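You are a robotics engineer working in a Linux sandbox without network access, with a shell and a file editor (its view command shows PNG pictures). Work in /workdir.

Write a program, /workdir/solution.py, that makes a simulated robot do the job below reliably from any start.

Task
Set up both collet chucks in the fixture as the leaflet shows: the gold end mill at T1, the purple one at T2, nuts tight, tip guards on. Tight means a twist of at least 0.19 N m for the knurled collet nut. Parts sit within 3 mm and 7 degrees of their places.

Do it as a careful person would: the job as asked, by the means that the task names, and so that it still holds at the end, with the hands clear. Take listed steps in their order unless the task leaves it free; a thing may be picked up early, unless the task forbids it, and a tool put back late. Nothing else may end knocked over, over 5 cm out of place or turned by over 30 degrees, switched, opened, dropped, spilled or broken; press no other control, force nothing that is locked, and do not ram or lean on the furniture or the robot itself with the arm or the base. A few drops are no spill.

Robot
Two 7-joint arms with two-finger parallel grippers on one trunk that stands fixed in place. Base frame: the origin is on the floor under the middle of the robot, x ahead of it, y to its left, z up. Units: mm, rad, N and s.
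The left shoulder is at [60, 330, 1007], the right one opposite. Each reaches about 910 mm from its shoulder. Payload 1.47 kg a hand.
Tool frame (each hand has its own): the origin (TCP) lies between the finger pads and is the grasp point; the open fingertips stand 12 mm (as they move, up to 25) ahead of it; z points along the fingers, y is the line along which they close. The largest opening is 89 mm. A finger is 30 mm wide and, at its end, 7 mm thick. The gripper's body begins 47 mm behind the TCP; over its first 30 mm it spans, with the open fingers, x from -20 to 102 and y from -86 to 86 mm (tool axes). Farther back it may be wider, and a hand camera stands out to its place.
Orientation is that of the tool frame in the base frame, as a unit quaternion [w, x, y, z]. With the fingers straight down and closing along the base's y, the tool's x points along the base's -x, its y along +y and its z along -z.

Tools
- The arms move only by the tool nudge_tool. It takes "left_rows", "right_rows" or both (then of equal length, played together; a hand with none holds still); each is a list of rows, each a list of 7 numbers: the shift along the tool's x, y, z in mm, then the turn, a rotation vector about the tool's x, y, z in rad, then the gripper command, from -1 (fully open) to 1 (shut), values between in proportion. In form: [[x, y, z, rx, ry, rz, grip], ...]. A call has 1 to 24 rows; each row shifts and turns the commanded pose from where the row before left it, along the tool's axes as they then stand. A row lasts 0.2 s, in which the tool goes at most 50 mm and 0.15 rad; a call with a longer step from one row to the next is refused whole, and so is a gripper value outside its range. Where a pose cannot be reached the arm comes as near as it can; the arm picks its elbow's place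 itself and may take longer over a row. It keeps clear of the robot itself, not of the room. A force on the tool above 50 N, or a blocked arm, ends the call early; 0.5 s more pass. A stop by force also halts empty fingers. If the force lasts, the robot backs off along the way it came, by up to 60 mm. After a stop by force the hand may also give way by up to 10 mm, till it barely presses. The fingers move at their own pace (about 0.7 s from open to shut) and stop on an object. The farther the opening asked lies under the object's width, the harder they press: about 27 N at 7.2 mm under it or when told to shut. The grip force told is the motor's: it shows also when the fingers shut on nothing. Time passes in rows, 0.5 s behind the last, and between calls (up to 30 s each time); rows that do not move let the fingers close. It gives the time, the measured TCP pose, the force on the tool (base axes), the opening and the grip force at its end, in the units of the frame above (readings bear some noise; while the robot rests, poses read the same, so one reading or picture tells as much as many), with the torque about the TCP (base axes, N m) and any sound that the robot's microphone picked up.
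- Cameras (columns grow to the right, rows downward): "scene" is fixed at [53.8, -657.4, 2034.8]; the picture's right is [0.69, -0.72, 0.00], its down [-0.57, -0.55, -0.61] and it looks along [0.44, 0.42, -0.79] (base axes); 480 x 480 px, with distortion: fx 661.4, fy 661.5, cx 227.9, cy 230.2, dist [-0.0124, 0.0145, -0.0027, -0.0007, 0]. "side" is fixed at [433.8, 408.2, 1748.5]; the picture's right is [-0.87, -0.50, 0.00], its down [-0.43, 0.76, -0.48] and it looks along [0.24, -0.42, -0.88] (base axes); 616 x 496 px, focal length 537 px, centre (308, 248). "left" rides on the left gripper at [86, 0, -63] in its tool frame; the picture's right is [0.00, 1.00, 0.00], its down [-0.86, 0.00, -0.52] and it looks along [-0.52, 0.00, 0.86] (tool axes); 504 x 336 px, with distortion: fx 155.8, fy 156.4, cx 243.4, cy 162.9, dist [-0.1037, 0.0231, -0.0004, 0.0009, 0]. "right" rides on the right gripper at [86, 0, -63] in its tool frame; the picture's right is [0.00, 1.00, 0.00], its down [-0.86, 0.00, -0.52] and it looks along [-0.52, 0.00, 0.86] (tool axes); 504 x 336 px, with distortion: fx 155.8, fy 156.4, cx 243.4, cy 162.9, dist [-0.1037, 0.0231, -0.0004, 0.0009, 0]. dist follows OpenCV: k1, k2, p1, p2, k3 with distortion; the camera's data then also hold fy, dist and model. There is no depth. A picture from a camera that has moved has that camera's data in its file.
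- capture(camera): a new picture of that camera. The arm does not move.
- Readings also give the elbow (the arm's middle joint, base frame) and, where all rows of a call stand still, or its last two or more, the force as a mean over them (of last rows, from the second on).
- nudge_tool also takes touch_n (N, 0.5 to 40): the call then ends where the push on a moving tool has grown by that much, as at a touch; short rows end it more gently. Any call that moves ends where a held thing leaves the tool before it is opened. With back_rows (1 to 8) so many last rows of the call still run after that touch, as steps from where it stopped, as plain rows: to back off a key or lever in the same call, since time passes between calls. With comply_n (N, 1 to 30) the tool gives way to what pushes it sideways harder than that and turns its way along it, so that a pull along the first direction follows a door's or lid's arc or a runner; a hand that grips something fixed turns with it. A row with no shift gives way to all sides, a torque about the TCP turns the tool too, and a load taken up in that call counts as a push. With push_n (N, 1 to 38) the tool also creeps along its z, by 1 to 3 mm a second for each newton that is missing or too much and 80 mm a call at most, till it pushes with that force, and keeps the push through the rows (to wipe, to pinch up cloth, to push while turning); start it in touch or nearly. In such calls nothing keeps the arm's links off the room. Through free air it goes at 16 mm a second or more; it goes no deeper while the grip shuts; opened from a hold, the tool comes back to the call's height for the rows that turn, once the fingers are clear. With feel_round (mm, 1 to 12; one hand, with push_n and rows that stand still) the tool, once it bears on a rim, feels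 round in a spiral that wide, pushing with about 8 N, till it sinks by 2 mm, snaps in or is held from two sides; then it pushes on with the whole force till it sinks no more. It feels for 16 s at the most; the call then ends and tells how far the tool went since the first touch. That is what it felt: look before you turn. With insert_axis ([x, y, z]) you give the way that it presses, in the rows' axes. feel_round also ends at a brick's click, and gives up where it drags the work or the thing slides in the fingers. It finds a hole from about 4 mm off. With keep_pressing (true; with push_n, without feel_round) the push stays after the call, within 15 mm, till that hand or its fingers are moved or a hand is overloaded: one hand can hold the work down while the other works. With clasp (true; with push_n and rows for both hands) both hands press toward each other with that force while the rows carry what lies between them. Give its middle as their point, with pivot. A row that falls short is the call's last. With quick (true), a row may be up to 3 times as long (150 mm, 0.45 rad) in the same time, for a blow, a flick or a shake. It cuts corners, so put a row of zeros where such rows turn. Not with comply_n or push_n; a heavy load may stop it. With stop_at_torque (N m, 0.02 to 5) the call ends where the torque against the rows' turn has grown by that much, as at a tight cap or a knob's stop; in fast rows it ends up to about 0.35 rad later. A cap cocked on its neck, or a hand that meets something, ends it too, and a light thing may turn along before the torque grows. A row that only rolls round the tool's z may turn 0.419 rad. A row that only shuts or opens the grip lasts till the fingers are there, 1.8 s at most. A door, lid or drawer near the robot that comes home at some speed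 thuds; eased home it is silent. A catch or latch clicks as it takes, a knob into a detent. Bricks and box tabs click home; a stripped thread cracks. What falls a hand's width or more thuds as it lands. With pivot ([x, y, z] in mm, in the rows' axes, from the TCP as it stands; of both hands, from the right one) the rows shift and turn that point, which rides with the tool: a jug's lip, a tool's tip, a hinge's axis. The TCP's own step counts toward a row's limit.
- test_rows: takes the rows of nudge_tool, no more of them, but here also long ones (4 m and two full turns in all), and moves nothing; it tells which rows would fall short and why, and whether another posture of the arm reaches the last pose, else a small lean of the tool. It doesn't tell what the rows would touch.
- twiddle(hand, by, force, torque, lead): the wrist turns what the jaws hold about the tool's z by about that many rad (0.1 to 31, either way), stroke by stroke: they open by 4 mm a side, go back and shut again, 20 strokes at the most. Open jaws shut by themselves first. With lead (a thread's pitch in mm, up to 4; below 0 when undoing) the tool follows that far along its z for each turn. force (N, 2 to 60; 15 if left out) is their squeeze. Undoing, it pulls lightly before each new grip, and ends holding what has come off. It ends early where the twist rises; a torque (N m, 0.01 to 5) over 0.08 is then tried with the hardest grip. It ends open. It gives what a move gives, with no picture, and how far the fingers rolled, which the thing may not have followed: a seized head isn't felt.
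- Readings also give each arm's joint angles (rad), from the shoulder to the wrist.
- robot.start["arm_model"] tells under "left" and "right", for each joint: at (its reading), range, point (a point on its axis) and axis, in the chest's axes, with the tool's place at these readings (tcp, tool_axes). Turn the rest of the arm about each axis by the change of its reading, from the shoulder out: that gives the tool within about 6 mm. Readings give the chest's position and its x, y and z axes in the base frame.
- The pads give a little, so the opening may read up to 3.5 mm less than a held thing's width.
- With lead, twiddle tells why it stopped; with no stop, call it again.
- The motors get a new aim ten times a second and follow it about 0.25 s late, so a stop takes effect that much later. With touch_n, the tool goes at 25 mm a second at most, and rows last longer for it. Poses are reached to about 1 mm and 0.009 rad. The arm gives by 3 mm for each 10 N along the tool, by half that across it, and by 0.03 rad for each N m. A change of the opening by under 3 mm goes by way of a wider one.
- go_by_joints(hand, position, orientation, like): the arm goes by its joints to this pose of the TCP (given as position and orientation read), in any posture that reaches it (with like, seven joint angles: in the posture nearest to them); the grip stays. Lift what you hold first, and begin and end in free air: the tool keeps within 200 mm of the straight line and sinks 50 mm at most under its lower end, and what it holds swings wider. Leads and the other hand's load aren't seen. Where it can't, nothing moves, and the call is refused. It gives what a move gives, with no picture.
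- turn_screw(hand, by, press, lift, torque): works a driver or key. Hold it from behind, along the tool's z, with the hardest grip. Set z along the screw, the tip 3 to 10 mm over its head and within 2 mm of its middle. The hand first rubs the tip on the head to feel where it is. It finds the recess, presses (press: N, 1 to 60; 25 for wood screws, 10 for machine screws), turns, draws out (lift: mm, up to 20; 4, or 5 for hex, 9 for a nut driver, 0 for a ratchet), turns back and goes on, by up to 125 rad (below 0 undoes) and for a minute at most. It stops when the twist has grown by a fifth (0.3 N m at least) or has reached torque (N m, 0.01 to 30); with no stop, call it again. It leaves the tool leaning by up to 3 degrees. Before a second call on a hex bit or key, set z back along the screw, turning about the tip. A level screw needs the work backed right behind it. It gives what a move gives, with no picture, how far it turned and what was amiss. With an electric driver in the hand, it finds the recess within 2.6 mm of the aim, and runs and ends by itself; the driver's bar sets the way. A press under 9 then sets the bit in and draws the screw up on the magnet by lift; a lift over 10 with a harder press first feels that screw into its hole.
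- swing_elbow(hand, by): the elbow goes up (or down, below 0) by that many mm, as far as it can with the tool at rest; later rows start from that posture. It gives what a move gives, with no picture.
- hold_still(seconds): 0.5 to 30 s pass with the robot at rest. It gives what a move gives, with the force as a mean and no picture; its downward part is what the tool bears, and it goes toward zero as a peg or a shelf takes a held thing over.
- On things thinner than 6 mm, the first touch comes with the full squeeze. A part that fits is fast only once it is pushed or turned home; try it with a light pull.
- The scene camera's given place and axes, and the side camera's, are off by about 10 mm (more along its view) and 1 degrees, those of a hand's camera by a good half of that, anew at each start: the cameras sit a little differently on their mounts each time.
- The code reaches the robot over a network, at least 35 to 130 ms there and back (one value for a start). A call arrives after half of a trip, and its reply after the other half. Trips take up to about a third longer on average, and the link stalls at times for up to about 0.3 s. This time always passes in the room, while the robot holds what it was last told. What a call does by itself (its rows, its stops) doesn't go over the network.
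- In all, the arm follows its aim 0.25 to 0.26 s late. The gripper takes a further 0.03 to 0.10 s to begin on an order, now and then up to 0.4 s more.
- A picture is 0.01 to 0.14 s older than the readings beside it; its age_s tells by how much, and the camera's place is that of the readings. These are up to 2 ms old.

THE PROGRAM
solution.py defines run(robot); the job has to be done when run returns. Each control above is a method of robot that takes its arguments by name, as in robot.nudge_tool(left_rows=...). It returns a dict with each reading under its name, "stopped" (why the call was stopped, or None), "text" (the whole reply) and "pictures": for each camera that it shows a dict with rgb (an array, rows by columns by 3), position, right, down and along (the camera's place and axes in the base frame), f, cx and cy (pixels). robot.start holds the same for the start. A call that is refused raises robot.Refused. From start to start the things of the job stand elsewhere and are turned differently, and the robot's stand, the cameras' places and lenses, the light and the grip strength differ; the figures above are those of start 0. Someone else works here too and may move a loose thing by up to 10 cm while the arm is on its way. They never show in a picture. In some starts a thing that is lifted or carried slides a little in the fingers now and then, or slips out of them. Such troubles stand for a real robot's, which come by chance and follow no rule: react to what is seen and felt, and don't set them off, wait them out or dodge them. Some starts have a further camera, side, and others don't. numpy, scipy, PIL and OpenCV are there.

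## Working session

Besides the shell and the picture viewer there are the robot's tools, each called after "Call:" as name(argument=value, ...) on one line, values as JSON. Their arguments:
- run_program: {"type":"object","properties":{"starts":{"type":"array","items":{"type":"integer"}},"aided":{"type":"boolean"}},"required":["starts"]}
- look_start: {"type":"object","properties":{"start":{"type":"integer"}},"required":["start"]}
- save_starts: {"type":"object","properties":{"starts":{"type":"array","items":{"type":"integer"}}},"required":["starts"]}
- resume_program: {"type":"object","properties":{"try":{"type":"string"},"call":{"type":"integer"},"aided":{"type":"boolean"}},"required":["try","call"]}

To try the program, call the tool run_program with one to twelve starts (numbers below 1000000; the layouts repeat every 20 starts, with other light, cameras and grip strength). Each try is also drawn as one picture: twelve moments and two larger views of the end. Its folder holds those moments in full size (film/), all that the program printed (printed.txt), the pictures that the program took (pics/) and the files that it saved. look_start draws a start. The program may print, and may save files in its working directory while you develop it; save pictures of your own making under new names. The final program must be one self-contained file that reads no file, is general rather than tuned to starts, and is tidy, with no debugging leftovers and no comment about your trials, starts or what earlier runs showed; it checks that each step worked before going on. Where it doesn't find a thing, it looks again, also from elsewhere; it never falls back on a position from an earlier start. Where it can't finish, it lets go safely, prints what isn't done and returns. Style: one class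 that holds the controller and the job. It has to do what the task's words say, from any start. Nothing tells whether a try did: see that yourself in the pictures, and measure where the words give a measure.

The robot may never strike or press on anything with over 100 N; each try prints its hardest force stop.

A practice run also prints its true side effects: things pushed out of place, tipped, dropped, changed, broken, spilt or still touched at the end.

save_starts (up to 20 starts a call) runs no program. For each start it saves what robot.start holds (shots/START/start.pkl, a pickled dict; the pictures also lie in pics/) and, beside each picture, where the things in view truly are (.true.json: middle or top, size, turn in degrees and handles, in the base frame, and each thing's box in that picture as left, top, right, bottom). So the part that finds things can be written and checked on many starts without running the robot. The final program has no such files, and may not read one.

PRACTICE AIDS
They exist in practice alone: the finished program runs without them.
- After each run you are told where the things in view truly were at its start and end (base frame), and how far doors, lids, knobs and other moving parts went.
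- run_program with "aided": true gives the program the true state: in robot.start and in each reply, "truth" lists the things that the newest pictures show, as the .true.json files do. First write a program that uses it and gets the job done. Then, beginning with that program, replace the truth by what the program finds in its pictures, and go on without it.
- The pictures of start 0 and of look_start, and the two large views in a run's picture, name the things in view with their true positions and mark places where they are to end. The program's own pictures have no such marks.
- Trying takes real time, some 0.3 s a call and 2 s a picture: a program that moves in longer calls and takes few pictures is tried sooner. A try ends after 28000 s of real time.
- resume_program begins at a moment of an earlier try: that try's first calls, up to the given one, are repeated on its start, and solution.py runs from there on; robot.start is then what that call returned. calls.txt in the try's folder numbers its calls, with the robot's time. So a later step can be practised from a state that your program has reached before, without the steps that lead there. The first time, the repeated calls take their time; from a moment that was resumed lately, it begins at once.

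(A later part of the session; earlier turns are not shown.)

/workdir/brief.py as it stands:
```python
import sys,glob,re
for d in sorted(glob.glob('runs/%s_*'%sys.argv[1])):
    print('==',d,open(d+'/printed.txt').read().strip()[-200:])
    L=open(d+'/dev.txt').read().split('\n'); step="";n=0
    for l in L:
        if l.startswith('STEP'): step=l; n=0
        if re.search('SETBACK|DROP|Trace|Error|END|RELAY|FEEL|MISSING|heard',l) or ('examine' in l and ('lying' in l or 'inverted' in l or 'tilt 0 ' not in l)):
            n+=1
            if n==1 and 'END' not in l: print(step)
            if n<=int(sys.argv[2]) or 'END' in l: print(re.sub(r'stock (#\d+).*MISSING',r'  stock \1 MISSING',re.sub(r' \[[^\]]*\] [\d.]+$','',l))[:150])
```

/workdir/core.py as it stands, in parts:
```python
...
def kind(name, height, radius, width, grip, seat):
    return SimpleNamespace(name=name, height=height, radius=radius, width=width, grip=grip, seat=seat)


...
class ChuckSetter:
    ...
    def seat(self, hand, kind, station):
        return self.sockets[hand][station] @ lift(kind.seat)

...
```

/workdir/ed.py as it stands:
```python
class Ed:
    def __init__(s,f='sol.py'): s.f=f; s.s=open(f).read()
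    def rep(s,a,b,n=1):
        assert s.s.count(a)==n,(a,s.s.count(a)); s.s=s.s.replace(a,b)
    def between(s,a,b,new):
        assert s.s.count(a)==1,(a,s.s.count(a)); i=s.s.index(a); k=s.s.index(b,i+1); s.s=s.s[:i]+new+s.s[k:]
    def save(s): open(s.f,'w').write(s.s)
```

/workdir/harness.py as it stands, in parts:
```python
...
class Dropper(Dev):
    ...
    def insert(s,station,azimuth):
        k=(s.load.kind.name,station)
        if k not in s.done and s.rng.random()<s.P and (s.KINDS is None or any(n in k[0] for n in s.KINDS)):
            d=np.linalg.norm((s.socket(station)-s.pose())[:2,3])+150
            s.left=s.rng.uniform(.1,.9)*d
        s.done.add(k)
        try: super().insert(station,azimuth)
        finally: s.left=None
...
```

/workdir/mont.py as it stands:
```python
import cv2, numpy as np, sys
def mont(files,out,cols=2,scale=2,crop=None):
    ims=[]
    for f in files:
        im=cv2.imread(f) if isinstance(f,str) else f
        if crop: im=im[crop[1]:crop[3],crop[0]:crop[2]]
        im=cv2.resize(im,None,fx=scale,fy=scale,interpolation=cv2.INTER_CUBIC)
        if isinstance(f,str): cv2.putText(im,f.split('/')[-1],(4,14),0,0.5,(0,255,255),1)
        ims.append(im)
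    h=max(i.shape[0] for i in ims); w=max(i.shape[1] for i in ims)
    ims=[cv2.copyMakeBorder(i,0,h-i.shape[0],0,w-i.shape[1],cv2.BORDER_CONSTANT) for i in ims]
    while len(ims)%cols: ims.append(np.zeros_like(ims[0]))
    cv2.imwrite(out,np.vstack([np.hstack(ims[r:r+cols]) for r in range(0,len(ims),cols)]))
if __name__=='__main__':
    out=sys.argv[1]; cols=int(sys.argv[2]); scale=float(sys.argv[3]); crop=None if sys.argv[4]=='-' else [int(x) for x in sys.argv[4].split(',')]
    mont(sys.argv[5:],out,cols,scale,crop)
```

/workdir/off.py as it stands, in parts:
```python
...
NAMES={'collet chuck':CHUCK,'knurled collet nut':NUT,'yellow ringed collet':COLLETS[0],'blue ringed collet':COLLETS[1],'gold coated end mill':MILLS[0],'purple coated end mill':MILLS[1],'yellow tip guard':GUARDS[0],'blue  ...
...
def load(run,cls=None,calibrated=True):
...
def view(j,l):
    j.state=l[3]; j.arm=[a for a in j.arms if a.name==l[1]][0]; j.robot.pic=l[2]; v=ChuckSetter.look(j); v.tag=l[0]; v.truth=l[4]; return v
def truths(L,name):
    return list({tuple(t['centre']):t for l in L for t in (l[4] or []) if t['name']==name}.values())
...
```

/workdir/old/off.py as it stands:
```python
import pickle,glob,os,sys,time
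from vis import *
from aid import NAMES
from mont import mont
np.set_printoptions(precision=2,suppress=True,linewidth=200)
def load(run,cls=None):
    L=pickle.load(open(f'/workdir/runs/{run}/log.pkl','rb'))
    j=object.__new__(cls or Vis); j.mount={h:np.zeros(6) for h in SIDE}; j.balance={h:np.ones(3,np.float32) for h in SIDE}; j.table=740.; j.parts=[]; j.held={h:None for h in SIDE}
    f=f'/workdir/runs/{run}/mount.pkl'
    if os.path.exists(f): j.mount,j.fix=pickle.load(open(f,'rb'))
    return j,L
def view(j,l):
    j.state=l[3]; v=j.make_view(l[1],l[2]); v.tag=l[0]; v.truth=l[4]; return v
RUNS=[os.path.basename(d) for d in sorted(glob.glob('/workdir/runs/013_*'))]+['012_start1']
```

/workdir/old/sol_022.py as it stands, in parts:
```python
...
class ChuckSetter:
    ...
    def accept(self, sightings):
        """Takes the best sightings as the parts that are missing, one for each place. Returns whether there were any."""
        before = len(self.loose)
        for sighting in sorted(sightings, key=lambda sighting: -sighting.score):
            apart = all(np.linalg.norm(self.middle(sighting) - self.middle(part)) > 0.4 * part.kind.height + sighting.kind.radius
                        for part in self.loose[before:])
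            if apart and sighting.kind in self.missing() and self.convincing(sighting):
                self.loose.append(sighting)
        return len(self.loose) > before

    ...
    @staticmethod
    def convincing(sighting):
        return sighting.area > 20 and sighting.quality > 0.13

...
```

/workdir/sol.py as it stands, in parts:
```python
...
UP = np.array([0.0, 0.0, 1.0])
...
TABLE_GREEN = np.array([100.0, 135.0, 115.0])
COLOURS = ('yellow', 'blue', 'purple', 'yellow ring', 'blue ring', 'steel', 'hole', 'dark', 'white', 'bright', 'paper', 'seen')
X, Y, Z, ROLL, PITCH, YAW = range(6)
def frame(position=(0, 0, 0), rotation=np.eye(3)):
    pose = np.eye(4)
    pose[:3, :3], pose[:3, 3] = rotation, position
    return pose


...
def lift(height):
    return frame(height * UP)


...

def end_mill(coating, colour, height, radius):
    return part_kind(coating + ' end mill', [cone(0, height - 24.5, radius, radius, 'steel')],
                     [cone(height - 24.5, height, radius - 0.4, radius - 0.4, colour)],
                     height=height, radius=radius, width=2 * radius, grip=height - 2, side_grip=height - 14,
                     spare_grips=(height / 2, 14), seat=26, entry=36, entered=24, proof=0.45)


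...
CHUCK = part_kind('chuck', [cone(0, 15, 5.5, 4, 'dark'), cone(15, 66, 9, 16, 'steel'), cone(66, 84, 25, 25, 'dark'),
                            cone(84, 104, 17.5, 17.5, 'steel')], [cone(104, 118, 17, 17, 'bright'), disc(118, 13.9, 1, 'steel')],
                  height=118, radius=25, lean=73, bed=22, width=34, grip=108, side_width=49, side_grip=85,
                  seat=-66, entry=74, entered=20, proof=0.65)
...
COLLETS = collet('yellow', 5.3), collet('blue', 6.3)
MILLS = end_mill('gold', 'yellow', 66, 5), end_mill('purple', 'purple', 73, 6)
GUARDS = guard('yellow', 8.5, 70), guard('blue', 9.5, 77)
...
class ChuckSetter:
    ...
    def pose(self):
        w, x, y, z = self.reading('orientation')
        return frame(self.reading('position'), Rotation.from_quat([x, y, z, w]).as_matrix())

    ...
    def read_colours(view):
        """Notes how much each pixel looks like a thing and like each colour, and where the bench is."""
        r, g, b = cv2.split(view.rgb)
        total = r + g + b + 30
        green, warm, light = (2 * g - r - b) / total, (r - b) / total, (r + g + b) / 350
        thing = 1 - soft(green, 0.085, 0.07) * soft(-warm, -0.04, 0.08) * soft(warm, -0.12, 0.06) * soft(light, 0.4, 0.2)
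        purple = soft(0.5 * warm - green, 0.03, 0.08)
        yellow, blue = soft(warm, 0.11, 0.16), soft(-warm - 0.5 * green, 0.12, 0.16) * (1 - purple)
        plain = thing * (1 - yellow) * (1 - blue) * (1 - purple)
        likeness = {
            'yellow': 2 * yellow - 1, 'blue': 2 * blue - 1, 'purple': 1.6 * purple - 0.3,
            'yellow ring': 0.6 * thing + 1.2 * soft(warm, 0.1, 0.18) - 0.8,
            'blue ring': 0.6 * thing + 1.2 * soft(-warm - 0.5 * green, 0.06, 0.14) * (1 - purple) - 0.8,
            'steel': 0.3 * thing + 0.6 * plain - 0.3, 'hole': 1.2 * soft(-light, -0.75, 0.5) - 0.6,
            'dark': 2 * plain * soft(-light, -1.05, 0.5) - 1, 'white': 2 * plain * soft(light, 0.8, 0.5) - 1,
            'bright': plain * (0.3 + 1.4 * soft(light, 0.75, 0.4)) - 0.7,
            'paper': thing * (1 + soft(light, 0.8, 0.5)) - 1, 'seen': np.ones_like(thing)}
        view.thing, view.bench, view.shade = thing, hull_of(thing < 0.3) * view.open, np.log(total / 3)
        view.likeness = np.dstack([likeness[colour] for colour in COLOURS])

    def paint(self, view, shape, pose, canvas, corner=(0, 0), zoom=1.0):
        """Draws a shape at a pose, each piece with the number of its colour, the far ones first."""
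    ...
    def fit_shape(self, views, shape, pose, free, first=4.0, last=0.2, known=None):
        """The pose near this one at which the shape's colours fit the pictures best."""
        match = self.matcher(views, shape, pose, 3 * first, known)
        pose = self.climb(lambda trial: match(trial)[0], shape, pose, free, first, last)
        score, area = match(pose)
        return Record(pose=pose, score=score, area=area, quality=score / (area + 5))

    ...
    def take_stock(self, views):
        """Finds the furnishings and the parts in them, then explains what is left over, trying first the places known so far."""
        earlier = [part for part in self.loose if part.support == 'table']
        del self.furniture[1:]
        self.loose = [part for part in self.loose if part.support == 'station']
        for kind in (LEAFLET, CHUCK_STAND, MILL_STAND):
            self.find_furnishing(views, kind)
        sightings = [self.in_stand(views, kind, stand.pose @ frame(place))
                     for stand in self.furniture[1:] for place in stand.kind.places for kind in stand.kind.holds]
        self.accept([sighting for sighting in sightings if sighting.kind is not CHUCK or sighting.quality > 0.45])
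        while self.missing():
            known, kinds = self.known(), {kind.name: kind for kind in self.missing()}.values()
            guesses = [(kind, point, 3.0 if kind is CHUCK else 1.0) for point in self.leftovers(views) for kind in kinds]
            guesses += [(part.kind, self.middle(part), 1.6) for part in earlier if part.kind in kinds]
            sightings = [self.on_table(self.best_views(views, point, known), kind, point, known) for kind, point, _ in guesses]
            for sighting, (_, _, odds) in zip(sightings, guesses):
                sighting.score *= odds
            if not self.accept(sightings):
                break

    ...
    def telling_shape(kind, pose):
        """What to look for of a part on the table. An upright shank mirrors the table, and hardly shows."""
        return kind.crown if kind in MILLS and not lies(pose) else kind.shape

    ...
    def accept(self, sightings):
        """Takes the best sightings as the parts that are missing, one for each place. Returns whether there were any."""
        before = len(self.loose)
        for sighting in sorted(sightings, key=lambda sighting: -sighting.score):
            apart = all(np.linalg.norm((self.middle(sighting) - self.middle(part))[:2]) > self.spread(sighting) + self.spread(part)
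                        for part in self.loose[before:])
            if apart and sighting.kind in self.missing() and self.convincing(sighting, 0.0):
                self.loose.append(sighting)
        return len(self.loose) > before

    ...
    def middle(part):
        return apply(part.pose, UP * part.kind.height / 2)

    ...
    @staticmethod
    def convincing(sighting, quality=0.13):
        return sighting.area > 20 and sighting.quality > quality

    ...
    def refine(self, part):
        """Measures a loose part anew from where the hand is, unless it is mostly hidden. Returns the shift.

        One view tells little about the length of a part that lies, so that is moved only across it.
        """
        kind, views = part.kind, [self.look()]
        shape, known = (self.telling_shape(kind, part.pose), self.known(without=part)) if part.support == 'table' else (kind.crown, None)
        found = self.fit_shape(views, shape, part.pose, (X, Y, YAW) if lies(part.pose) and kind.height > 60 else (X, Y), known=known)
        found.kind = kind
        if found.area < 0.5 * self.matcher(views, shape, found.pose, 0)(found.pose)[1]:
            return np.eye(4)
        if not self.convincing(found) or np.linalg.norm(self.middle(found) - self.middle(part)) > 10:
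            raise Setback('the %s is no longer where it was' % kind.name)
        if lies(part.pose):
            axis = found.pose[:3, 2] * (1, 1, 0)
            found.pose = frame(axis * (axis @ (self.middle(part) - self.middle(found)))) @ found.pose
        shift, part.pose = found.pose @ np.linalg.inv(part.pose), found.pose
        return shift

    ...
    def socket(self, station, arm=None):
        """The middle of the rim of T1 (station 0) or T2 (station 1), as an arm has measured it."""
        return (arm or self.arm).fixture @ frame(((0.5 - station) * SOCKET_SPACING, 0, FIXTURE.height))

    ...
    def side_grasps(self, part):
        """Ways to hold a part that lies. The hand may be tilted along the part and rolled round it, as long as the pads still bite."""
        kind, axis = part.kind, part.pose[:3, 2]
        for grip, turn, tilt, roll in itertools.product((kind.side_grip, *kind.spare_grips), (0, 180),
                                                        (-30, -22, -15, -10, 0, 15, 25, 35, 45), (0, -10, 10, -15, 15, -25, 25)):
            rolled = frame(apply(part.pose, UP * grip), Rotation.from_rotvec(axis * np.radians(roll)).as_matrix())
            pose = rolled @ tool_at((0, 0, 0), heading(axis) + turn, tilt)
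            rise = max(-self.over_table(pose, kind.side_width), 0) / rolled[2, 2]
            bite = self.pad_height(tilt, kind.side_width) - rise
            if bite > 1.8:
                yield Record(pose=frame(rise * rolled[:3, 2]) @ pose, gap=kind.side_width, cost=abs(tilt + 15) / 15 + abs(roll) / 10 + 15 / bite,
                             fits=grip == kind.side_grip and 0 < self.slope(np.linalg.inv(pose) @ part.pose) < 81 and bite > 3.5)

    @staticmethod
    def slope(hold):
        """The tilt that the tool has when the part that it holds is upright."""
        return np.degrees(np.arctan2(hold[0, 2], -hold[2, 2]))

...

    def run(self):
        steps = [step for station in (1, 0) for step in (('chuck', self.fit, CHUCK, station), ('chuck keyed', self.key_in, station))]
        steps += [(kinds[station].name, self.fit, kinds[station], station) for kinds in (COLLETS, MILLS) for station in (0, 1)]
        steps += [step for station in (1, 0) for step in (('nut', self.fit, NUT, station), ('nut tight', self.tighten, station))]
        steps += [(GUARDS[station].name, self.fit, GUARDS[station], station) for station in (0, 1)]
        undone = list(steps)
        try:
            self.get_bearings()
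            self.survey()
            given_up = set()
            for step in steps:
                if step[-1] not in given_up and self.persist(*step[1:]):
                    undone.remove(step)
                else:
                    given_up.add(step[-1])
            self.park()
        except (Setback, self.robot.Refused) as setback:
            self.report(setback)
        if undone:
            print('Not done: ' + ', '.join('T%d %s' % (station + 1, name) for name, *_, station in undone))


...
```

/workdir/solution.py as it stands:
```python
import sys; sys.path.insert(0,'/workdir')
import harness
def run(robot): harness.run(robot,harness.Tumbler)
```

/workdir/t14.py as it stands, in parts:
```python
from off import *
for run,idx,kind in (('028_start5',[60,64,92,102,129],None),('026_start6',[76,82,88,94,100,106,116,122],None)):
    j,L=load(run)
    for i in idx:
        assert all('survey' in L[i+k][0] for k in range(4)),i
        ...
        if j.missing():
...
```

```bash
cd /workdir && python - <<'E'
from ed import Ed
e=Ed('sol.py')
e.rep("self.convincing(sighting, 0.0)","self.convincing(sighting)")
e.rep('''    def convincing(sighting, quality=0.13):
        return sighting.area > 20 and sighting.quality > quality''','''    def convincing(sighting):
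        return sighting.area > 20 and sighting.quality > 0.13''')
e.rep("'blue': 2 * blue - 1, 'purple': 1.6 * purple - 0.3,","'blue': 2 * blue - 1,\n            'gold': 0.3 * thing + 1.3 * yellow - 0.35, 'purple': 0.3 * thing + 1.3 * purple - 0.35,")
e.rep("COLOURS = ('yellow', 'blue', 'purple',","COLOURS = ('yellow', 'blue', 'gold', 'purple',")
e.rep("def end_mill(coating, colour, height, radius):","def end_mill(coating, height, radius):")
e.rep("radius - 0.4, radius - 0.4, colour)]","radius - 0.4, radius - 0.4, coating)]")
e.rep("end_mill('gold', 'yellow', 66, 5), end_mill('purple', 'purple', 73, 6)","end_mill('gold', 66, 5), end_mill('purple', 73, 6)")
e.save()
E
OMP_NUM_THREADS=1 python t14.py; python - <<'E'
from off import *
j,L=load('028_start5')
for i,k,c in ((61,MILLS[1],(578,-115)),(93,MILLS[0],(628,-31))):
    v=view(j,L[i]); m=j.paint(v,k.crown,frame((*c,740)),np.zeros(v.thing.shape,np.uint8))>0
    print(v.rgb[m][::6].astype(int).tolist(), v.thing[m].mean(), v.likeness[m][:,2:4].mean(0))
E
```

```text
60 5.8  c 1.0 q0.66 c 1.3 q0.66 gem 0.9 q0.94 n 1.1 q0.71 n 1.6 q0.53 ytg 0.7 q0.73 bc 2.4 q0.29 yc 1.2 q0.35 btg 1.2 q0.72 pem 1.3 q0.19
64 5.8  c 1.0 q0.65 c 1.3 q0.65 gem 1.2 q0.95 n 1.5 q0.71 n 1.5 q0.53 ytg 0.6 q0.76 bc 2.4 q0.32 yc 1.4 q0.40 btg 1.1 q0.70 pem 0.8 q0.24
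92 6.7  c 1.0 q0.66 c 1.3 q0.67 n 1.4 q0.71 n 1.3 q0.56 ytg 0.1 q0.71 bc 2.4 q0.30 yc 1.0 q0.33 btg 0.8 q0.68 gem 1.1 q0.58 pem 0.6 q0.22
102 7.5  c 0.9 q0.68 c 1.1 q0.69 n 1.2 q0.66 n 1.7 q0.53 yc!lying 2.0 q0.46 ytg 0.5 q0.74 bc 2.2 q0.30 btg 1.3 q0.69 gem 1.2 q0.57 pem 1.4 q0.35
129 6.4 c 1.4 q0.68 c 1.4 q0.68 n 1.3 q0.70 n 1.5 q0.53 yc!lying 2.8 q0.46 btg 1.2 q0.67 ytg 0.2 q0.75 bc 1.8 q0.28 gem 1.0 q0.67 pem 1.0 q0.19
76 3.6  n 1.3 q0.62 n 2.2 q0.63 btg 1.1 q0.64 ytg 2.3 q0.71 pem 1.1 q0.26
82 4.3  n 1.1 q0.69 n 1.0 q0.56 btg 0.5 q0.69 ytg 0.4 q0.77 pem 1.4 q0.25
88 3.9  n 2.1 q0.62 n 1.9 q0.65 btg 0.6 q0.67 ytg 1.1 q0.78 pem 1.1 q0.23
94 3.4  pem 186.2 q0.21 n 2.2 q0.62 n 1.7 q0.64 btg 1.3 q0.65 ytg 1.8 q0.68
100 3.9  n 0.7 q0.55 n 2.5 q0.75 btg 1.1 q0.71 ytg 0.1 q0.81 pem 1.2 q0.27
106 3.7  n 2.3 q0.62 n 1.8 q0.67 btg 1.5 q0.69 ytg 1.4 q0.78 pem 0.2 q0.22
116 3.9  n 2.6 q0.65 n 2.4 q0.60 btg 1.5 q0.63 ytg 0.7 q0.80 pem 0.5 q0.27
122 3.9  n 1.9 q0.61 n 1.9 q0.63 btg 0.8 q0.71 ytg 1.0 q0.76 pem 0.5 q0.21
[[82, 106, 95], [68, 88, 83], [45, 58, 61], [52, 69, 65], [31, 35, 47], [27, 32, 43], [59, 60, 71], [24, 26, 40], [31, 42, 47], [50, 43, 63], [28, 32, 44], [87, 107, 99], [32, 36, 47], [26, 36, 43], [51, 57, 67], [52, 67, 66], [101, 128, 114], [100, 125, 111]] 0.77027524 [-0.12  0.09]
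[[107, 126, 97], [102, 108, 72], [89, 98, 65], [91, 113, 87], [109, 93, 36], [68, 74, 39], [110, 123, 92], [86, 75, 24], [59, 61, 21], [102, 103, 64], [76, 71, 25], [60, 62, 19], [113, 113, 70], [84, 89, 51], [59, 71, 38], [89, 106, 75]] 0.8360748 [ 0.67 -0.09]
```

```bash
cd /workdir && cat > t18.py <<'E'
from off import *
import collections
R=collections.defaultdict(list)
for d in sorted(glob.glob('runs/027*')):
    j,L=load(d[5:])
    for i,l in enumerate(L):
        k=l[0].split()[-1]; kind={'c':CHUCK,'gem':MILLS[0],'pem':MILLS[1]}.get(k)
        if not kind: continue
        name=[n for n,v in NAMES.items() if v is kind][0]; T=truths([l],name)
        if 'refine' in l[0] and T:
            v=view(j,l); t=min(T,key=lambda t:np.linalg.norm(j.pose()[:3,3]-t['centre']))
            if t['tilt']>10: continue
            p=frame(np.array(t['centre'])-UP*kind.height/2)
            R[k+' refine'].append(j.fit_shape([v],kind.crown,p,(X,Y)).quality)
            R[k+' refine off'].append(j.fit_shape([v],kind.crown,frame((0,28*(1+(k=='c')),0))@p,(X,Y)).quality)
        if 'inspect' in l[0] and 'inspect' in L[i-1][0] and kind is not CHUCK:
            views=[view(j,x) for x in L[i-1:i+1]]; st=int(k=='pem'); seat=j.socket(st)@lift(kind.seat)
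            fits=[j.fit_shape(views,kind.crown,lift(h)@seat,(X,Y,Z),2) for h in np.linspace(0,kind.entry*.75,4)]
            fits=[f for f in fits if np.hypot(*(f.pose-seat)[:2,3])<9 and (f.pose-seat)[2,3]>-9]
            f=max(fits,key=lambda f:f.quality,default=None); there=any(np.linalg.norm(seat[:2,3]-t['centre'][:2])<5 for t in T)
            R[k+' inspect %s'%there].append(f.quality if f else -1)
            if there: R[k+' dz'].append((f.pose-seat)[2,3])
for k in sorted(R): print(k,np.sort(R[k])[[0,1%len(R[k]),len(R[k])//2,-2%len(R[k]),-1]],len(R[k]))
E
OMP_NUM_THREADS=1 python t18.py
```

```text
c refine [0.46 0.49 0.56 0.64 0.65] 72
c refine off [-0.56 -0.54  0.    0.45  0.47] 72
gem dz [-2.  -1.  -0.5  0.   0.5] 12
gem inspect False [-1 -1 -1 -1 -1] 1
gem inspect True [1.1  1.11 1.13 1.15 1.15] 12
gem refine [0.87 0.89 0.97 1.02 1.03] 36
gem refine off [0.   0.   0.   0.25 0.57] 36
pem dz [0.25 0.5  1.   1.   2.  ] 12
pem inspect False [-1 -1 -1 -1 -1] 1
pem inspect True [0.69 0.7  0.77 0.81 0.87] 12
pem refine [0.54 0.55 0.68 0.81 0.85] 39
pem refine off [-0.05 -0.04  0.    0.08  0.1 ] 39
```

```bash
cd /workdir && python - <<'E'
from ed import Ed
e=Ed('sol.py')
e.rep('''    def convincing(sighting):
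        return sighting.area > 20 and sighting.quality > 0.13''','''    def convincing(sighting, quality=0.13):
        return sighting.area > 20 and sighting.quality > quality''')
e.rep("if sighting.kind is not CHUCK or sighting.quality > 0.45])","if self.convincing(sighting, 0.45)])")
e.rep('''        shape, known = (self.telling_shape(kind, part.pose), self.known(without=part)) if part.support == 'table' else (kind.crown, None)
''','''        shape, known, quality = kind.crown, None, 0.3
        if part.support == 'table':
            shape, known, quality = self.telling_shape(kind, part.pose), self.known(without=part), 0.13
''')
e.rep("if not self.convincing(found) or np.linalg.norm(self.middle(found) - self.middle(part)) > 10:","if not self.convincing(found, quality) or np.linalg.norm(self.middle(found) - self.middle(part)) > 10:")
e.rep('''                yield Record(pose=frame(rise * rolled[:3, 2]) @ pose, gap=kind.side_width, cost=abs(tilt + 15) / 15 + abs(roll) / 10 + 15 / bite,
                             fits=grip == kind.side_grip and 0 < self.slope(np.linalg.inv(pose) @ part.pose) < 81 and bite > 3.5)
''','''                firm = grip == kind.side_grip and bite > min(0.85 * kind.bed, 7.5)
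                yield Record(pose=frame(rise * rolled[:3, 2]) @ pose, gap=kind.side_width,
                             cost=abs(tilt + 15) / 15 + abs(roll) / 10 + 15 / bite,
                             fits=firm and 0 < self.slope(np.linalg.inv(pose) @ part.pose) < 81)
''')
e.rep('''    def run(self):
        steps = [step for''','''    def steps(self):
        """The leaflet's steps, each with its name, its method and that method's arguments, of which the station is the last."""
        steps = [step for''')
e.rep('''        steps += [(GUARDS[station].name, self.fit, GUARDS[station], station) for station in (0, 1)]
        undone = list(steps)
''','''        return steps + [(GUARDS[station].name, self.fit, GUARDS[station], station) for station in (0, 1)]

    def run(self):
        undone = self.steps()
''')
e.rep("            for step in steps:\n","            for step in self.steps():\n")
e.save()
e=Ed('harness.py')
e.s+='''
class ChuckDropper(Dropper):
    P=1.0; KINDS=['chuck']
    def steps(s): return super().steps()[:4]
'''
e.rep("s.left=s.rng.uniform(.1,.9)*d","s.left=s.rng.uniform(.1,.9)*d if s.load.kind is not CHUCK else s.rng.uniform(90,d-70)")
e.save()
E
OMP_NUM_THREADS=1 python t14.py | cut -c1-200; sed -i 's/Tumbler/ChuckDropper/' solution.py
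```

```text
60 5.4  c 1.0 q0.66 c 1.3 q0.66 gem 0.9 q0.94 n 1.1 q0.71 n 1.6 q0.53 ytg 0.7 q0.73 bc 2.4 q0.29 yc 1.2 q0.35 btg 1.2 q0.72 pem 1.3 q0.19
64 5.6  c 1.0 q0.65 c 1.3 q0.65 gem 1.2 q0.95 n 1.5 q0.71 n 1.5 q0.53 ytg 0.6 q0.76 bc 2.4 q0.32 yc 1.4 q0.40 btg 1.1 q0.70 pem 0.8 q0.24
92 6.4  c 1.0 q0.66 c 1.3 q0.67 n 1.4 q0.71 n 1.3 q0.56 ytg 0.1 q0.71 bc 2.4 q0.30 yc 1.0 q0.33 btg 0.8 q0.68 gem 1.1 q0.58 pem 0.6 q0.22
102 7.0  c 0.9 q0.68 c 1.1 q0.69 n 1.2 q0.66 n 1.7 q0.53 yc!lying 2.0 q0.46 ytg 0.5 q0.74 bc 2.2 q0.30 btg 1.3 q0.69 gem 1.2 q0.57 pem 1.4 q0.35
129 6.1 c 1.4 q0.68 c 1.4 q0.68 n 1.3 q0.70 n 1.5 q0.53 yc!lying 2.8 q0.46 btg 1.2 q0.67 ytg 0.2 q0.75 bc 1.8 q0.28 gem 1.0 q0.67 pem 1.0 q0.19
76 3.5  n 1.3 q0.62 n 2.2 q0.63 btg 1.1 q0.64 ytg 2.3 q0.71 pem 1.1 q0.26
82 4.2  n 1.1 q0.69 n 1.0 q0.56 btg 0.5 q0.69 ytg 0.4 q0.77 pem 1.4 q0.25
88 3.8  n 2.1 q0.62 n 1.9 q0.65 btg 0.6 q0.67 ytg 1.1 q0.78 pem 1.1 q0.23
94 3.8  n 2.2 q0.62 n 1.7 q0.64 btg 1.3 q0.65 ytg 1.8 q0.68 pem 0.6 q0.26
100 4.2  n 0.7 q0.55 n 2.5 q0.75 btg 1.1 q0.71 ytg 0.1 q0.81 pem 1.2 q0.27
106 3.7  n 2.3 q0.62 n 1.8 q0.67 btg 1.5 q0.69 ytg 1.4 q0.78 pem 0.2 q0.22
116 4.0  n 2.6 q0.65 n 2.4 q0.60 btg 1.5 q0.63 ytg 0.7 q0.80 pem 0.5 q0.27
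122 3.7  n 1.9 q0.61 n 1.9 q0.63 btg 0.8 q0.71 ytg 1.0 q0.76 pem 0.5 q0.21
```

Call:
run_program(starts=[1,3,5,7,14,18], aided=true)

```text
start 1: the program ran to its end; ended at 311 s after 201 calls; force stops 0; side effects: none; picture: runs/029_start1/film.png
truly, at the start (base frame, mm): collet chuck middle [738.0, 272.0, 807.0], turned -50.0 degrees; yellow ringed collet middle [657.0, -188.0, 758.0], turned 111.0 degrees; gold coated end mill middle [778.0, -322.0, 779.0], turned 70.0 degrees; yellow tip guard middle [605.0, -226.0, 752.0], turned 76.0 degrees; collet chuck middle [705.0, 189.0, 807.0], turned -8.0 degrees; blue ringed collet middle [606.0, -288.0, 758.0], turned 103.0 degrees; purple coated end mill middle [758.0, -375.0, 782.0], turned 110.0 degrees; blue tip guard middle [595.0, -339.0, 752.0], turned 75.0 degrees; knurled collet nut middle [569.0, 105.0, 751.0], turned 114.0 degrees; knurled collet nut middle [529.0, 232.0, 751.0], turned 97.0 degrees
truly, at the end (base frame, mm): collet chuck middle [723.0, -115.0, 817.0], turned -90.0 degrees; yellow ringed collet middle [657.0, -188.0, 758.0], turned 111.0 degrees; gold coated end mill middle [778.0, -322.0, 779.0], turned 70.0 degrees; yellow tip guard middle [605.0, -226.0, 752.0], turned 76.0 degrees; collet chuck middle [606.0, 202.0, 764.0], turned -47.0 degrees; blue ringed collet middle [606.0, -288.0, 758.0], turned 103.0 degrees; purple coated end mill middle [758.0, -375.0, 782.0], turned 110.0 degrees; blue tip guard middle [595.0, -339.0, 752.0], turned 75.0 degrees; knurled collet nut middle [554.0, 104.0, 751.0], turned 137.0 degrees; knurled collet nut middle [525.0, 239.0, 751.0], turned 100.0 degrees; chuck stand middle [722.0, 231.0, 777.0],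 turned -112.0 degrees; end mill stand middle [768.0, -348.0, 755.0], turned -110.0 degrees
Not done: T1 chuck, T1 chuck keyed

start 3: the program ran to its end; ended at 514 s after 337 calls; force stops 0; side effects: none; picture: runs/029_start3/film.png
truly, at the start (base frame, mm): collet chuck middle [730.0, 251.0, 807.0], turned -51.0 degrees; yellow ringed collet middle [576.0, -183.0, 758.0], turned 74.0 degrees; gold coated end mill middle [719.0, -215.0, 779.0], turned 101.0 degrees; yellow tip guard middle [538.0, -290.0, 752.0], turned 67.0 degrees; collet chuck middle [695.0, 168.0, 807.0], turned -9.0 degrees; blue ringed collet middle [560.0, -229.0, 758.0], turned 82.0 degrees; purple coated end mill middle [730.0, -270.0, 782.0], turned 141.0 degrees; blue tip guard middle [650.0, -251.0, 752.0], turned 67.0 degrees; knurled collet nut middle [583.0, 134.0, 751.0], turned 118.0 degrees; knurled collet nut middle [535.0, 288.0, 751.0], turned 71.0 degrees
truly, at the end (base frame, mm): collet chuck middle [723.0, -114.0, 817.0], turned 88.0 degrees; yellow ringed collet middle [576.0, -183.0, 758.0], turned 74.0 degrees; gold coated end mill middle [719.0, -215.0, 779.0], turned 101.0 degrees; yellow tip guard middle [538.0, -290.0, 752.0], turned 67.0 degrees; collet chuck middle [782.0, -43.0, 766.0], turned -107.0 degrees; blue ringed collet middle [560.0, -229.0, 758.0], turned 82.0 degrees; purple coated end mill middle [730.0, -270.0, 782.0], turned 141.0 degrees; blue tip guard middle [650.0, -251.0, 752.0], turned 67.0 degrees; knurled collet nut middle [583.0, 134.0, 751.0], turned 118.0 degrees; knurled collet nut middle [535.0, 288.0, 751.0], turned 71.0 degrees; chuck stand middle [713.0, 210.0, 777.0], turned -113.0 degrees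; end mill stand middle [724.0, -242.0, 755.0], turned -79.0 degrees
Not done: T1 chuck, T1 chuck keyed

start 5: the program ran to its end; ended at 333 s after 211 calls; force stops 0; side effects: none; picture: runs/029_start5/film.png
truly, at the start (base frame, mm): collet chuck middle [685.0, 248.0, 807.0], turned -4.0 degrees; yellow ringed collet middle [633.0, -184.0, 758.0], turned 64.0 degrees; gold coated end mill middle [753.0, -279.0, 779.0], turned 69.0 degrees; yellow tip guard middle [579.0, -305.0, 752.0], turned 71.0 degrees; collet chuck middle [722.0, 165.0, 807.0], turned 38.0 degrees; blue ringed collet middle [722.0, -407.0, 758.0], turned 83.0 degrees; purple coated end mill middle [733.0, -331.0, 782.0], turned 109.0 degrees; blue tip guard middle [526.0, -326.0, 752.0], turned 73.0 degrees; knurled collet nut middle [542.0, 47.0, 751.0], turned 94.0 degrees; knurled collet nut middle [542.0, 285.0, 751.0], turned 121.0 degrees
truly, at the end (base frame, mm): collet chuck middle [724.0, -114.0, 817.0], turned -90.0 degrees; yellow ringed collet middle [633.0, -184.0, 758.0], turned 64.0 degrees; gold coated end mill middle [747.0, -286.0, 779.0], turned 73.0 degrees; yellow tip guard middle [541.0, -357.0, 748.0], turned 145.0 degrees; collet chuck middle [723.0, 6.0, 817.0], turned 90.0 degrees; blue ringed collet middle [722.0, -407.0, 758.0], turned 83.0 degrees; purple coated end mill middle [732.0, -340.0, 782.0], turned 107.0 degrees; blue tip guard middle [510.0, -341.0, 752.0], turned 66.0 degrees; knurled collet nut middle [542.0, 47.0, 751.0], turned 94.0 degrees; knurled collet nut middle [542.0, 285.0, 751.0], turned 121.0 degrees; chuck stand middle [703.0, 206.0, 777.0], turned -66.0 degrees; end mill stand middle [740.0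, -313.0, 755.0], turned -106.0 degrees

start 7: the program ran to its end; ended at 205 s after 125 calls; force stops 0; side effects: none; picture: runs/029_start7/film.png
truly, at the start (base frame, mm): collet chuck middle [687.0, 274.0, 807.0], turned -10.0 degrees; yellow ringed collet middle [607.0, -204.0, 758.0], turned 55.0 degrees; gold coated end mill middle [768.0, -345.0, 779.0], turned 67.0 degrees; yellow tip guard middle [606.0, -312.0, 752.0], turned 95.0 degrees; collet chuck middle [715.0, 189.0, 807.0], turned 32.0 degrees; blue ringed collet middle [658.0, -338.0, 758.0], turned 98.0 degrees; purple coated end mill middle [746.0, -396.0, 782.0], turned 107.0 degrees; blue tip guard middle [569.0, -376.0, 752.0], turned 112.0 degrees; knurled collet nut middle [540.0, 42.0, 751.0], turned 103.0 degrees; knurled collet nut middle [580.0, 278.0, 751.0], turned 108.0 degrees
truly, at the end (base frame, mm): collet chuck middle [973.0, 318.0, 761.0], turned -131.0 degrees; yellow ringed collet middle [607.0, -204.0, 758.0], turned 55.0 degrees; gold coated end mill middle [768.0, -345.0, 779.0], turned 67.0 degrees; yellow tip guard middle [606.0, -312.0, 752.0], turned 95.0 degrees; collet chuck middle [725.0, 6.0, 824.0], turned -19.0 degrees; blue ringed collet middle [658.0, -338.0, 758.0], turned 98.0 degrees; purple coated end mill middle [746.0, -396.0, 782.0], turned 107.0 degrees; blue tip guard middle [569.0, -376.0, 752.0], turned 112.0 degrees; knurled collet nut middle [540.0, 42.0, 751.0], turned 103.0 degrees; knurled collet nut middle [580.0, 278.0, 751.0], turned 108.0 degrees; chuck stand middle [701.0, 232.0, 777.0], turned -72.0 degrees; end mill stand middle [757.0, -370.0, 755.0], turned -113.0 degrees
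Not done: T2 chuck, T2 chuck keyed, T1 chuck, T1 chuck keyed

start 14: the program ran to its end; ended at 480 s after 305 calls; force stops 0; side effects: none; picture: runs/029_start14/film.png
truly, at the start (base frame, mm): collet chuck middle [705.0, 298.0, 807.0], turned 3.0 degrees; yellow ringed collet middle [574.0, -166.0, 758.0], turned 92.0 degrees; gold coated end mill middle [750.0, -363.0, 779.0], turned 62.0 degrees; yellow tip guard middle [621.0, -207.0, 752.0], turned 62.0 degrees; collet chuck middle [751.0, 221.0, 807.0], turned 45.0 degrees; blue ringed collet middle [668.0, -257.0, 758.0], turned 54.0 degrees; purple coated end mill middle [723.0, -413.0, 782.0], turned 102.0 degrees; blue tip guard middle [618.0, -295.0, 752.0], turned 70.0 degrees; knurled collet nut middle [608.0, 53.0, 751.0], turned 89.0 degrees; knurled collet nut middle [564.0, 183.0, 751.0], turned 86.0 degrees; end mill stand middle [736.0, -388.0, 755.0], turned -118.0 degrees
truly, at the end (base frame, mm): collet chuck middle [724.0, -114.0, 817.0], turned -90.0 degrees; yellow ringed collet middle [574.0, -166.0, 758.0], turned 92.0 degrees; gold coated end mill middle [750.0, -363.0, 779.0], turned 62.0 degrees; yellow tip guard middle [621.0, -207.0, 752.0], turned 62.0 degrees; collet chuck middle [833.0, -44.0, 762.0], turned 47.0 degrees; blue ringed collet middle [668.0, -257.0, 758.0], turned 54.0 degrees; purple coated end mill middle [723.0, -413.0, 782.0], turned 102.0 degrees; blue tip guard middle [618.0, -295.0, 752.0], turned 70.0 degrees; knurled collet nut middle [608.0, 53.0, 751.0], turned 89.0 degrees; knurled collet nut middle [564.0, 183.0, 751.0], turned 86.0 degrees; chuck stand middle [728.0, 260.0, 777.0], turned -59.0 degrees;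 end mill stand middle [736.0, -388.0, 755.0], turned -118.0 degrees
Not done: T1 chuck, T1 chuck keyed

start 18: the program ran to its end; ended at 470 s after 304 calls; force stops 0; side effects: cc chuck on the floor; picture: runs/029_start18/film.png
truly, at the start (base frame, mm): collet chuck middle [726.0, 285.0, 807.0], turned -30.0 degrees; yellow ringed collet middle [580.0, -176.0, 758.0], turned 56.0 degrees; gold coated end mill middle [738.0, -281.0, 779.0], turned 56.0 degrees; yellow tip guard middle [541.0, -283.0, 752.0], turned 98.0 degrees; collet chuck middle [722.0, 195.0, 807.0], turned 12.0 degrees; blue ringed collet middle [681.0, -397.0, 758.0], turned 71.0 degrees; purple coated end mill middle [707.0, -327.0, 782.0], turned 96.0 degrees; blue tip guard middle [625.0, -363.0, 752.0], turned 119.0 degrees; knurled collet nut middle [612.0, 70.0, 751.0], turned 95.0 degrees; knurled collet nut middle [553.0, 264.0, 751.0], turned 92.0 degrees; chuck stand middle [724.0, 240.0, 777.0], turned -92.0 degrees; end mill stand middle [723.0, -304.0, 755.0], turned -124.0 degrees
truly, at the end (base frame, mm): collet chuck middle [723.0, -114.0, 817.0], turned 90.0 degrees; yellow ringed collet middle [580.0, -176.0, 758.0], turned 56.0 degrees; gold coated end mill middle [738.0, -281.0, 779.0], turned 56.0 degrees; yellow tip guard middle [541.0, -283.0, 752.0], turned 98.0 degrees; collet chuck middle [-71.0, 366.0, 25.0], turned -38.0 degrees; blue ringed collet middle [681.0, -397.0, 758.0], turned 71.0 degrees; purple coated end mill middle [707.0, -327.0, 782.0], turned 96.0 degrees; blue tip guard middle [625.0, -363.0, 752.0], turned 119.0 degrees; knurled collet nut middle [612.0, 70.0, 751.0], turned 95.0 degrees; knurled collet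 nut middle [553.0, 264.0, 751.0], turned 92.0 degrees; chuck stand middle [724.0, 240.0, 777.0], turned -92.0 degrees; end mill stand middle [723.0, -304.0, 755.0], turned -124.0 degrees
Not done: T1 chuck, T1 chuck keyed
```

```bash
cd /workdir; python brief.py 029 12
```

```text
== runs/029_start1 Not done: T1 chuck, T1 chuck keyed

  stock #16 MISSING ['purple end mill']
STEP fit c 1 t 79.9 call 53
  DROP chuck foot [713.   23.3 852.9] call 65
  SETBACK practice drop t 102.6 call 66
  SETBACK the chuck is not on its station t 109.7 call 73
  stock #25 MISSING ['purple end mill']
STEP fit c 0 t 190.6 call 124
  examine #35 lying q0.40 err [-0.3  3.3 -2.4] tilt 90 yaw -47 hd 143
  SETBACK the chuck is no longer where it was t 212.8 call 140
  examine #45 lying q0.39 err [-0.6  3.9 -2.4] tilt 90 yaw -47 hd 140
  SETBACK the chuck is no longer where it was t 258.9 call 169
  stock #52 MISSING ['purple end mill']
  examine #55 lying q0.39 err [-1.2  4.3 -2.4] tilt 90 yaw -47 hd 143
  SETBACK the chuck is no longer where it was t 303.8 call 197
  SETBACK the arm fell short t 310.6 call 201
END t 310.6 calls 201 pics 58 cpu 33
== runs/029_start14 Not done: T1 chuck, T1 chuck keyed
STEP fit c 1 t 77.7 call 53
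  DROP chuck foot [730.5 -28.9 855.8] call 65
  SETBACK practice drop t 98.8 call 66
  SETBACK the chuck is not on its station t 105.9 call 73
STEP fit c 0 t 195.1 call 125
  examine #34 lying q0.56 err [ 0.7 -0.7 -0.7] tilt 73 yaw 47 hd 119
  SETBACK there is no way to grasp the chuck t 199.7 call 129
  examine #40 lying q0.54 err [ 1.1 -1.2 -0.7] tilt 73 yaw 47 hd 118
  SETBACK there is no way to grasp the chuck t 227.8 call 147
  examine #46 lying q0.56 err [ 0.9 -1.2 -0.7] tilt 73 yaw 47 hd 119
  SETBACK there is no way to grasp the chuck t 256.0 call 165
  examine #52 lying q0.56 err [ 0.6 -0.8 -0.7] tilt 73 yaw 47 hd 119
  SETBACK there is no way to grasp the chuck t 284.9 call 183
  examine #58 lying q0.55 err [ 0.3 -1.1 -0.7] tilt 73 yaw 47 hd 119
  SETBACK there is no way to grasp the chuck t 312.3 call 201
  examine #64 lying q0.55 err [ 0.4 -0.3 -0.7] tilt 73 yaw 47 hd 119
  SETBACK there is no way to grasp the chuck t 341.9 call 219
END t 479.7 calls 305 pics 92 cpu 78
== runs/029_start18 Not done: T1 chuck, T1 chuck keyed
STEP fit c 1 t 78.3 call 54
  DROP chuck foot [722.5 -84.7 855.8] call 66
  SETBACK practice drop t 99.9 call 67
  SETBACK the chuck is not on its station t 107.5 call 74
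STEP fit c 0 t 219.3 call 137
  examine #35 lying q0.50 err [ 6.6 -2.  -2.4] tilt 90 yaw 167 hd -10
  plan [836.6 -95.  761.6] right cost 30.3 az -2->-2 tilt 27->27 roll -24 RELAY call 144
  examine #40 lying q0.41 err [-0.5 -1.5 -3.4] tilt 90 yaw 45 hd -46
    ['heard: thud']
  DROP chuck foot [510.4 -10.1 912.4] call 174
    ['heard: thud']
  SETBACK practice drop t 271.9 call 175
  SETBACK the chuck is not on its station t 280.6 call 182
  stock #49 MISSING ['chuck']
  SETBACK no chuck was found t 293.9 call 194
  stock #53 MISSING ['chuck']
  SETBACK no chuck was found t 311.9 call 206
END t 470.1 calls 304 pics 85 cpu 71
== runs/029_start3 Not done: T1 chuck, T1 chuck keyed
STEP fit c 1 t 79.5 call 54
    ['heard: thud']
  DROP chuck foot [720.9 -86.6 854.5] call 66
  SETBACK practice drop t 99.8 call 67
  SETBACK the chuck is not on its station t 107.2 call 74
STEP fit c 0 t 217.0 call 137
  examine #35 lying q0.56 err [26.  -6.9 -4.4] tilt 93 yaw -107 hd 165
  SETBACK there is no way to grasp the chuck t 223.2 call 143
  examine #42 lying q0.55 err [26.2 -6.7 -4.4] tilt 93 yaw -107 hd 167
  SETBACK there is no way to grasp the chuck t 252.1 call 163
  examine #49 lying q0.56 err [26.3 -7.5 -4.4] tilt 93 yaw -107 hd 166
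  SETBACK there is no way to grasp the chuck t 281.9 call 183
  examine #56 lying q0.55 err [27.  -6.8 -4.4] tilt 93 yaw -107 hd 166
  SETBACK there is no way to grasp the chuck t 310.9 call 203
  examine #63 lying q0.56 err [26.2 -7.  -4.4] tilt 93 yaw -107 hd 166
  SETBACK there is no way to grasp the chuck t 340.9 call 223
  examine #70 lying q0.55 err [26.5 -6.9 -4.4] tilt 93 yaw -107 hd 168
  SETBACK there is no way to grasp the chuck t 371.0 call 243
END t 513.7 calls 337 pics 102 cpu 77
== runs/029_start5 
STEP fit c 1 t 77.5 call 53
  DROP chuck foot [721.1 -58.4 854.6] call 65
  SETBACK practice drop t 99.0 call 66
  SETBACK the chuck is not on its station t 106.3 call 73
STEP fit c 0 t 192.7 call 125
  examine #35 lying q0.42 err [-0.7  0.5 -2.5] tilt 90 yaw -50 hd 136
    ['heard: thud']
  DROP chuck foot [ 572.3 -293.2  933.9] call 141
  SETBACK practice drop t 218.3 call 142
  SETBACK the chuck is not on its station t 227.7 call 149
  examine #46 lying q0.49 err [-0.9  0.5 -0.5] tilt 73 yaw -146 hd 112
END t 333.4 calls 211 pics 53 cpu 23
== runs/029_start7 Not done: T2 chuck, T2 chuck keyed, T1 chuck, T1 chuck keyed
STEP fit c 1 t 75.5 call 52
  DROP chuck foot [723.5  -4.7 853.7] call 64
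  SETBACK practice drop t 97.2 call 65
  SETBACK the chuck is not on its station t 104.4 call 72
  stock #25 MISSING ['chuck']
    FEEL None ['the left tool went since the first touch: [2.7, 1.8, -0.4]']
  SETBACK the chuck did not go in t 162.4 call 99
  SETBACK the chuck is not on its station t 177.7 call 108
  stock #34 MISSING ['chuck']
  examine #34 lying q0.00 err [ 1.1 -2.2  0.5] tilt 74 yaw -131 hd -130
  SETBACK the arm fell short t 203.7 call 123
  SETBACK the arm fell short t 205.3 call 125
END t 205.3 calls 125 pics 34 cpu 21
```

```bash
cd /workdir && ls && wc -l sol.py harness.py off.py && cat solution.py
```

```text
__pycache__
aid.py
brief.py
core.py
cover.py
crop.py
dev.py
dev_solution.py
e1.py
ed.py
fitlib.py
geo.py
harness.py
ik.py
mont.py
off.py
old
pics
runs
sheet.py
shots
sol.py
solution.py
start0
t1.py
t10.py
t11.py
t12.py
t13.py
t14.py
t15.py
t16.py
t17.py
t18.py
t2.py
t3.py
t4.py
t5.py
t6.py
t7.py
t8.py
t9.py
v
vis.py
 1264 sol.py
  167 harness.py
   34 off.py
 1465 total
import sys; sys.path.insert(0,'/workdir')
import harness
def run(robot): harness.run(robot,harness.ChuckDropper)
```

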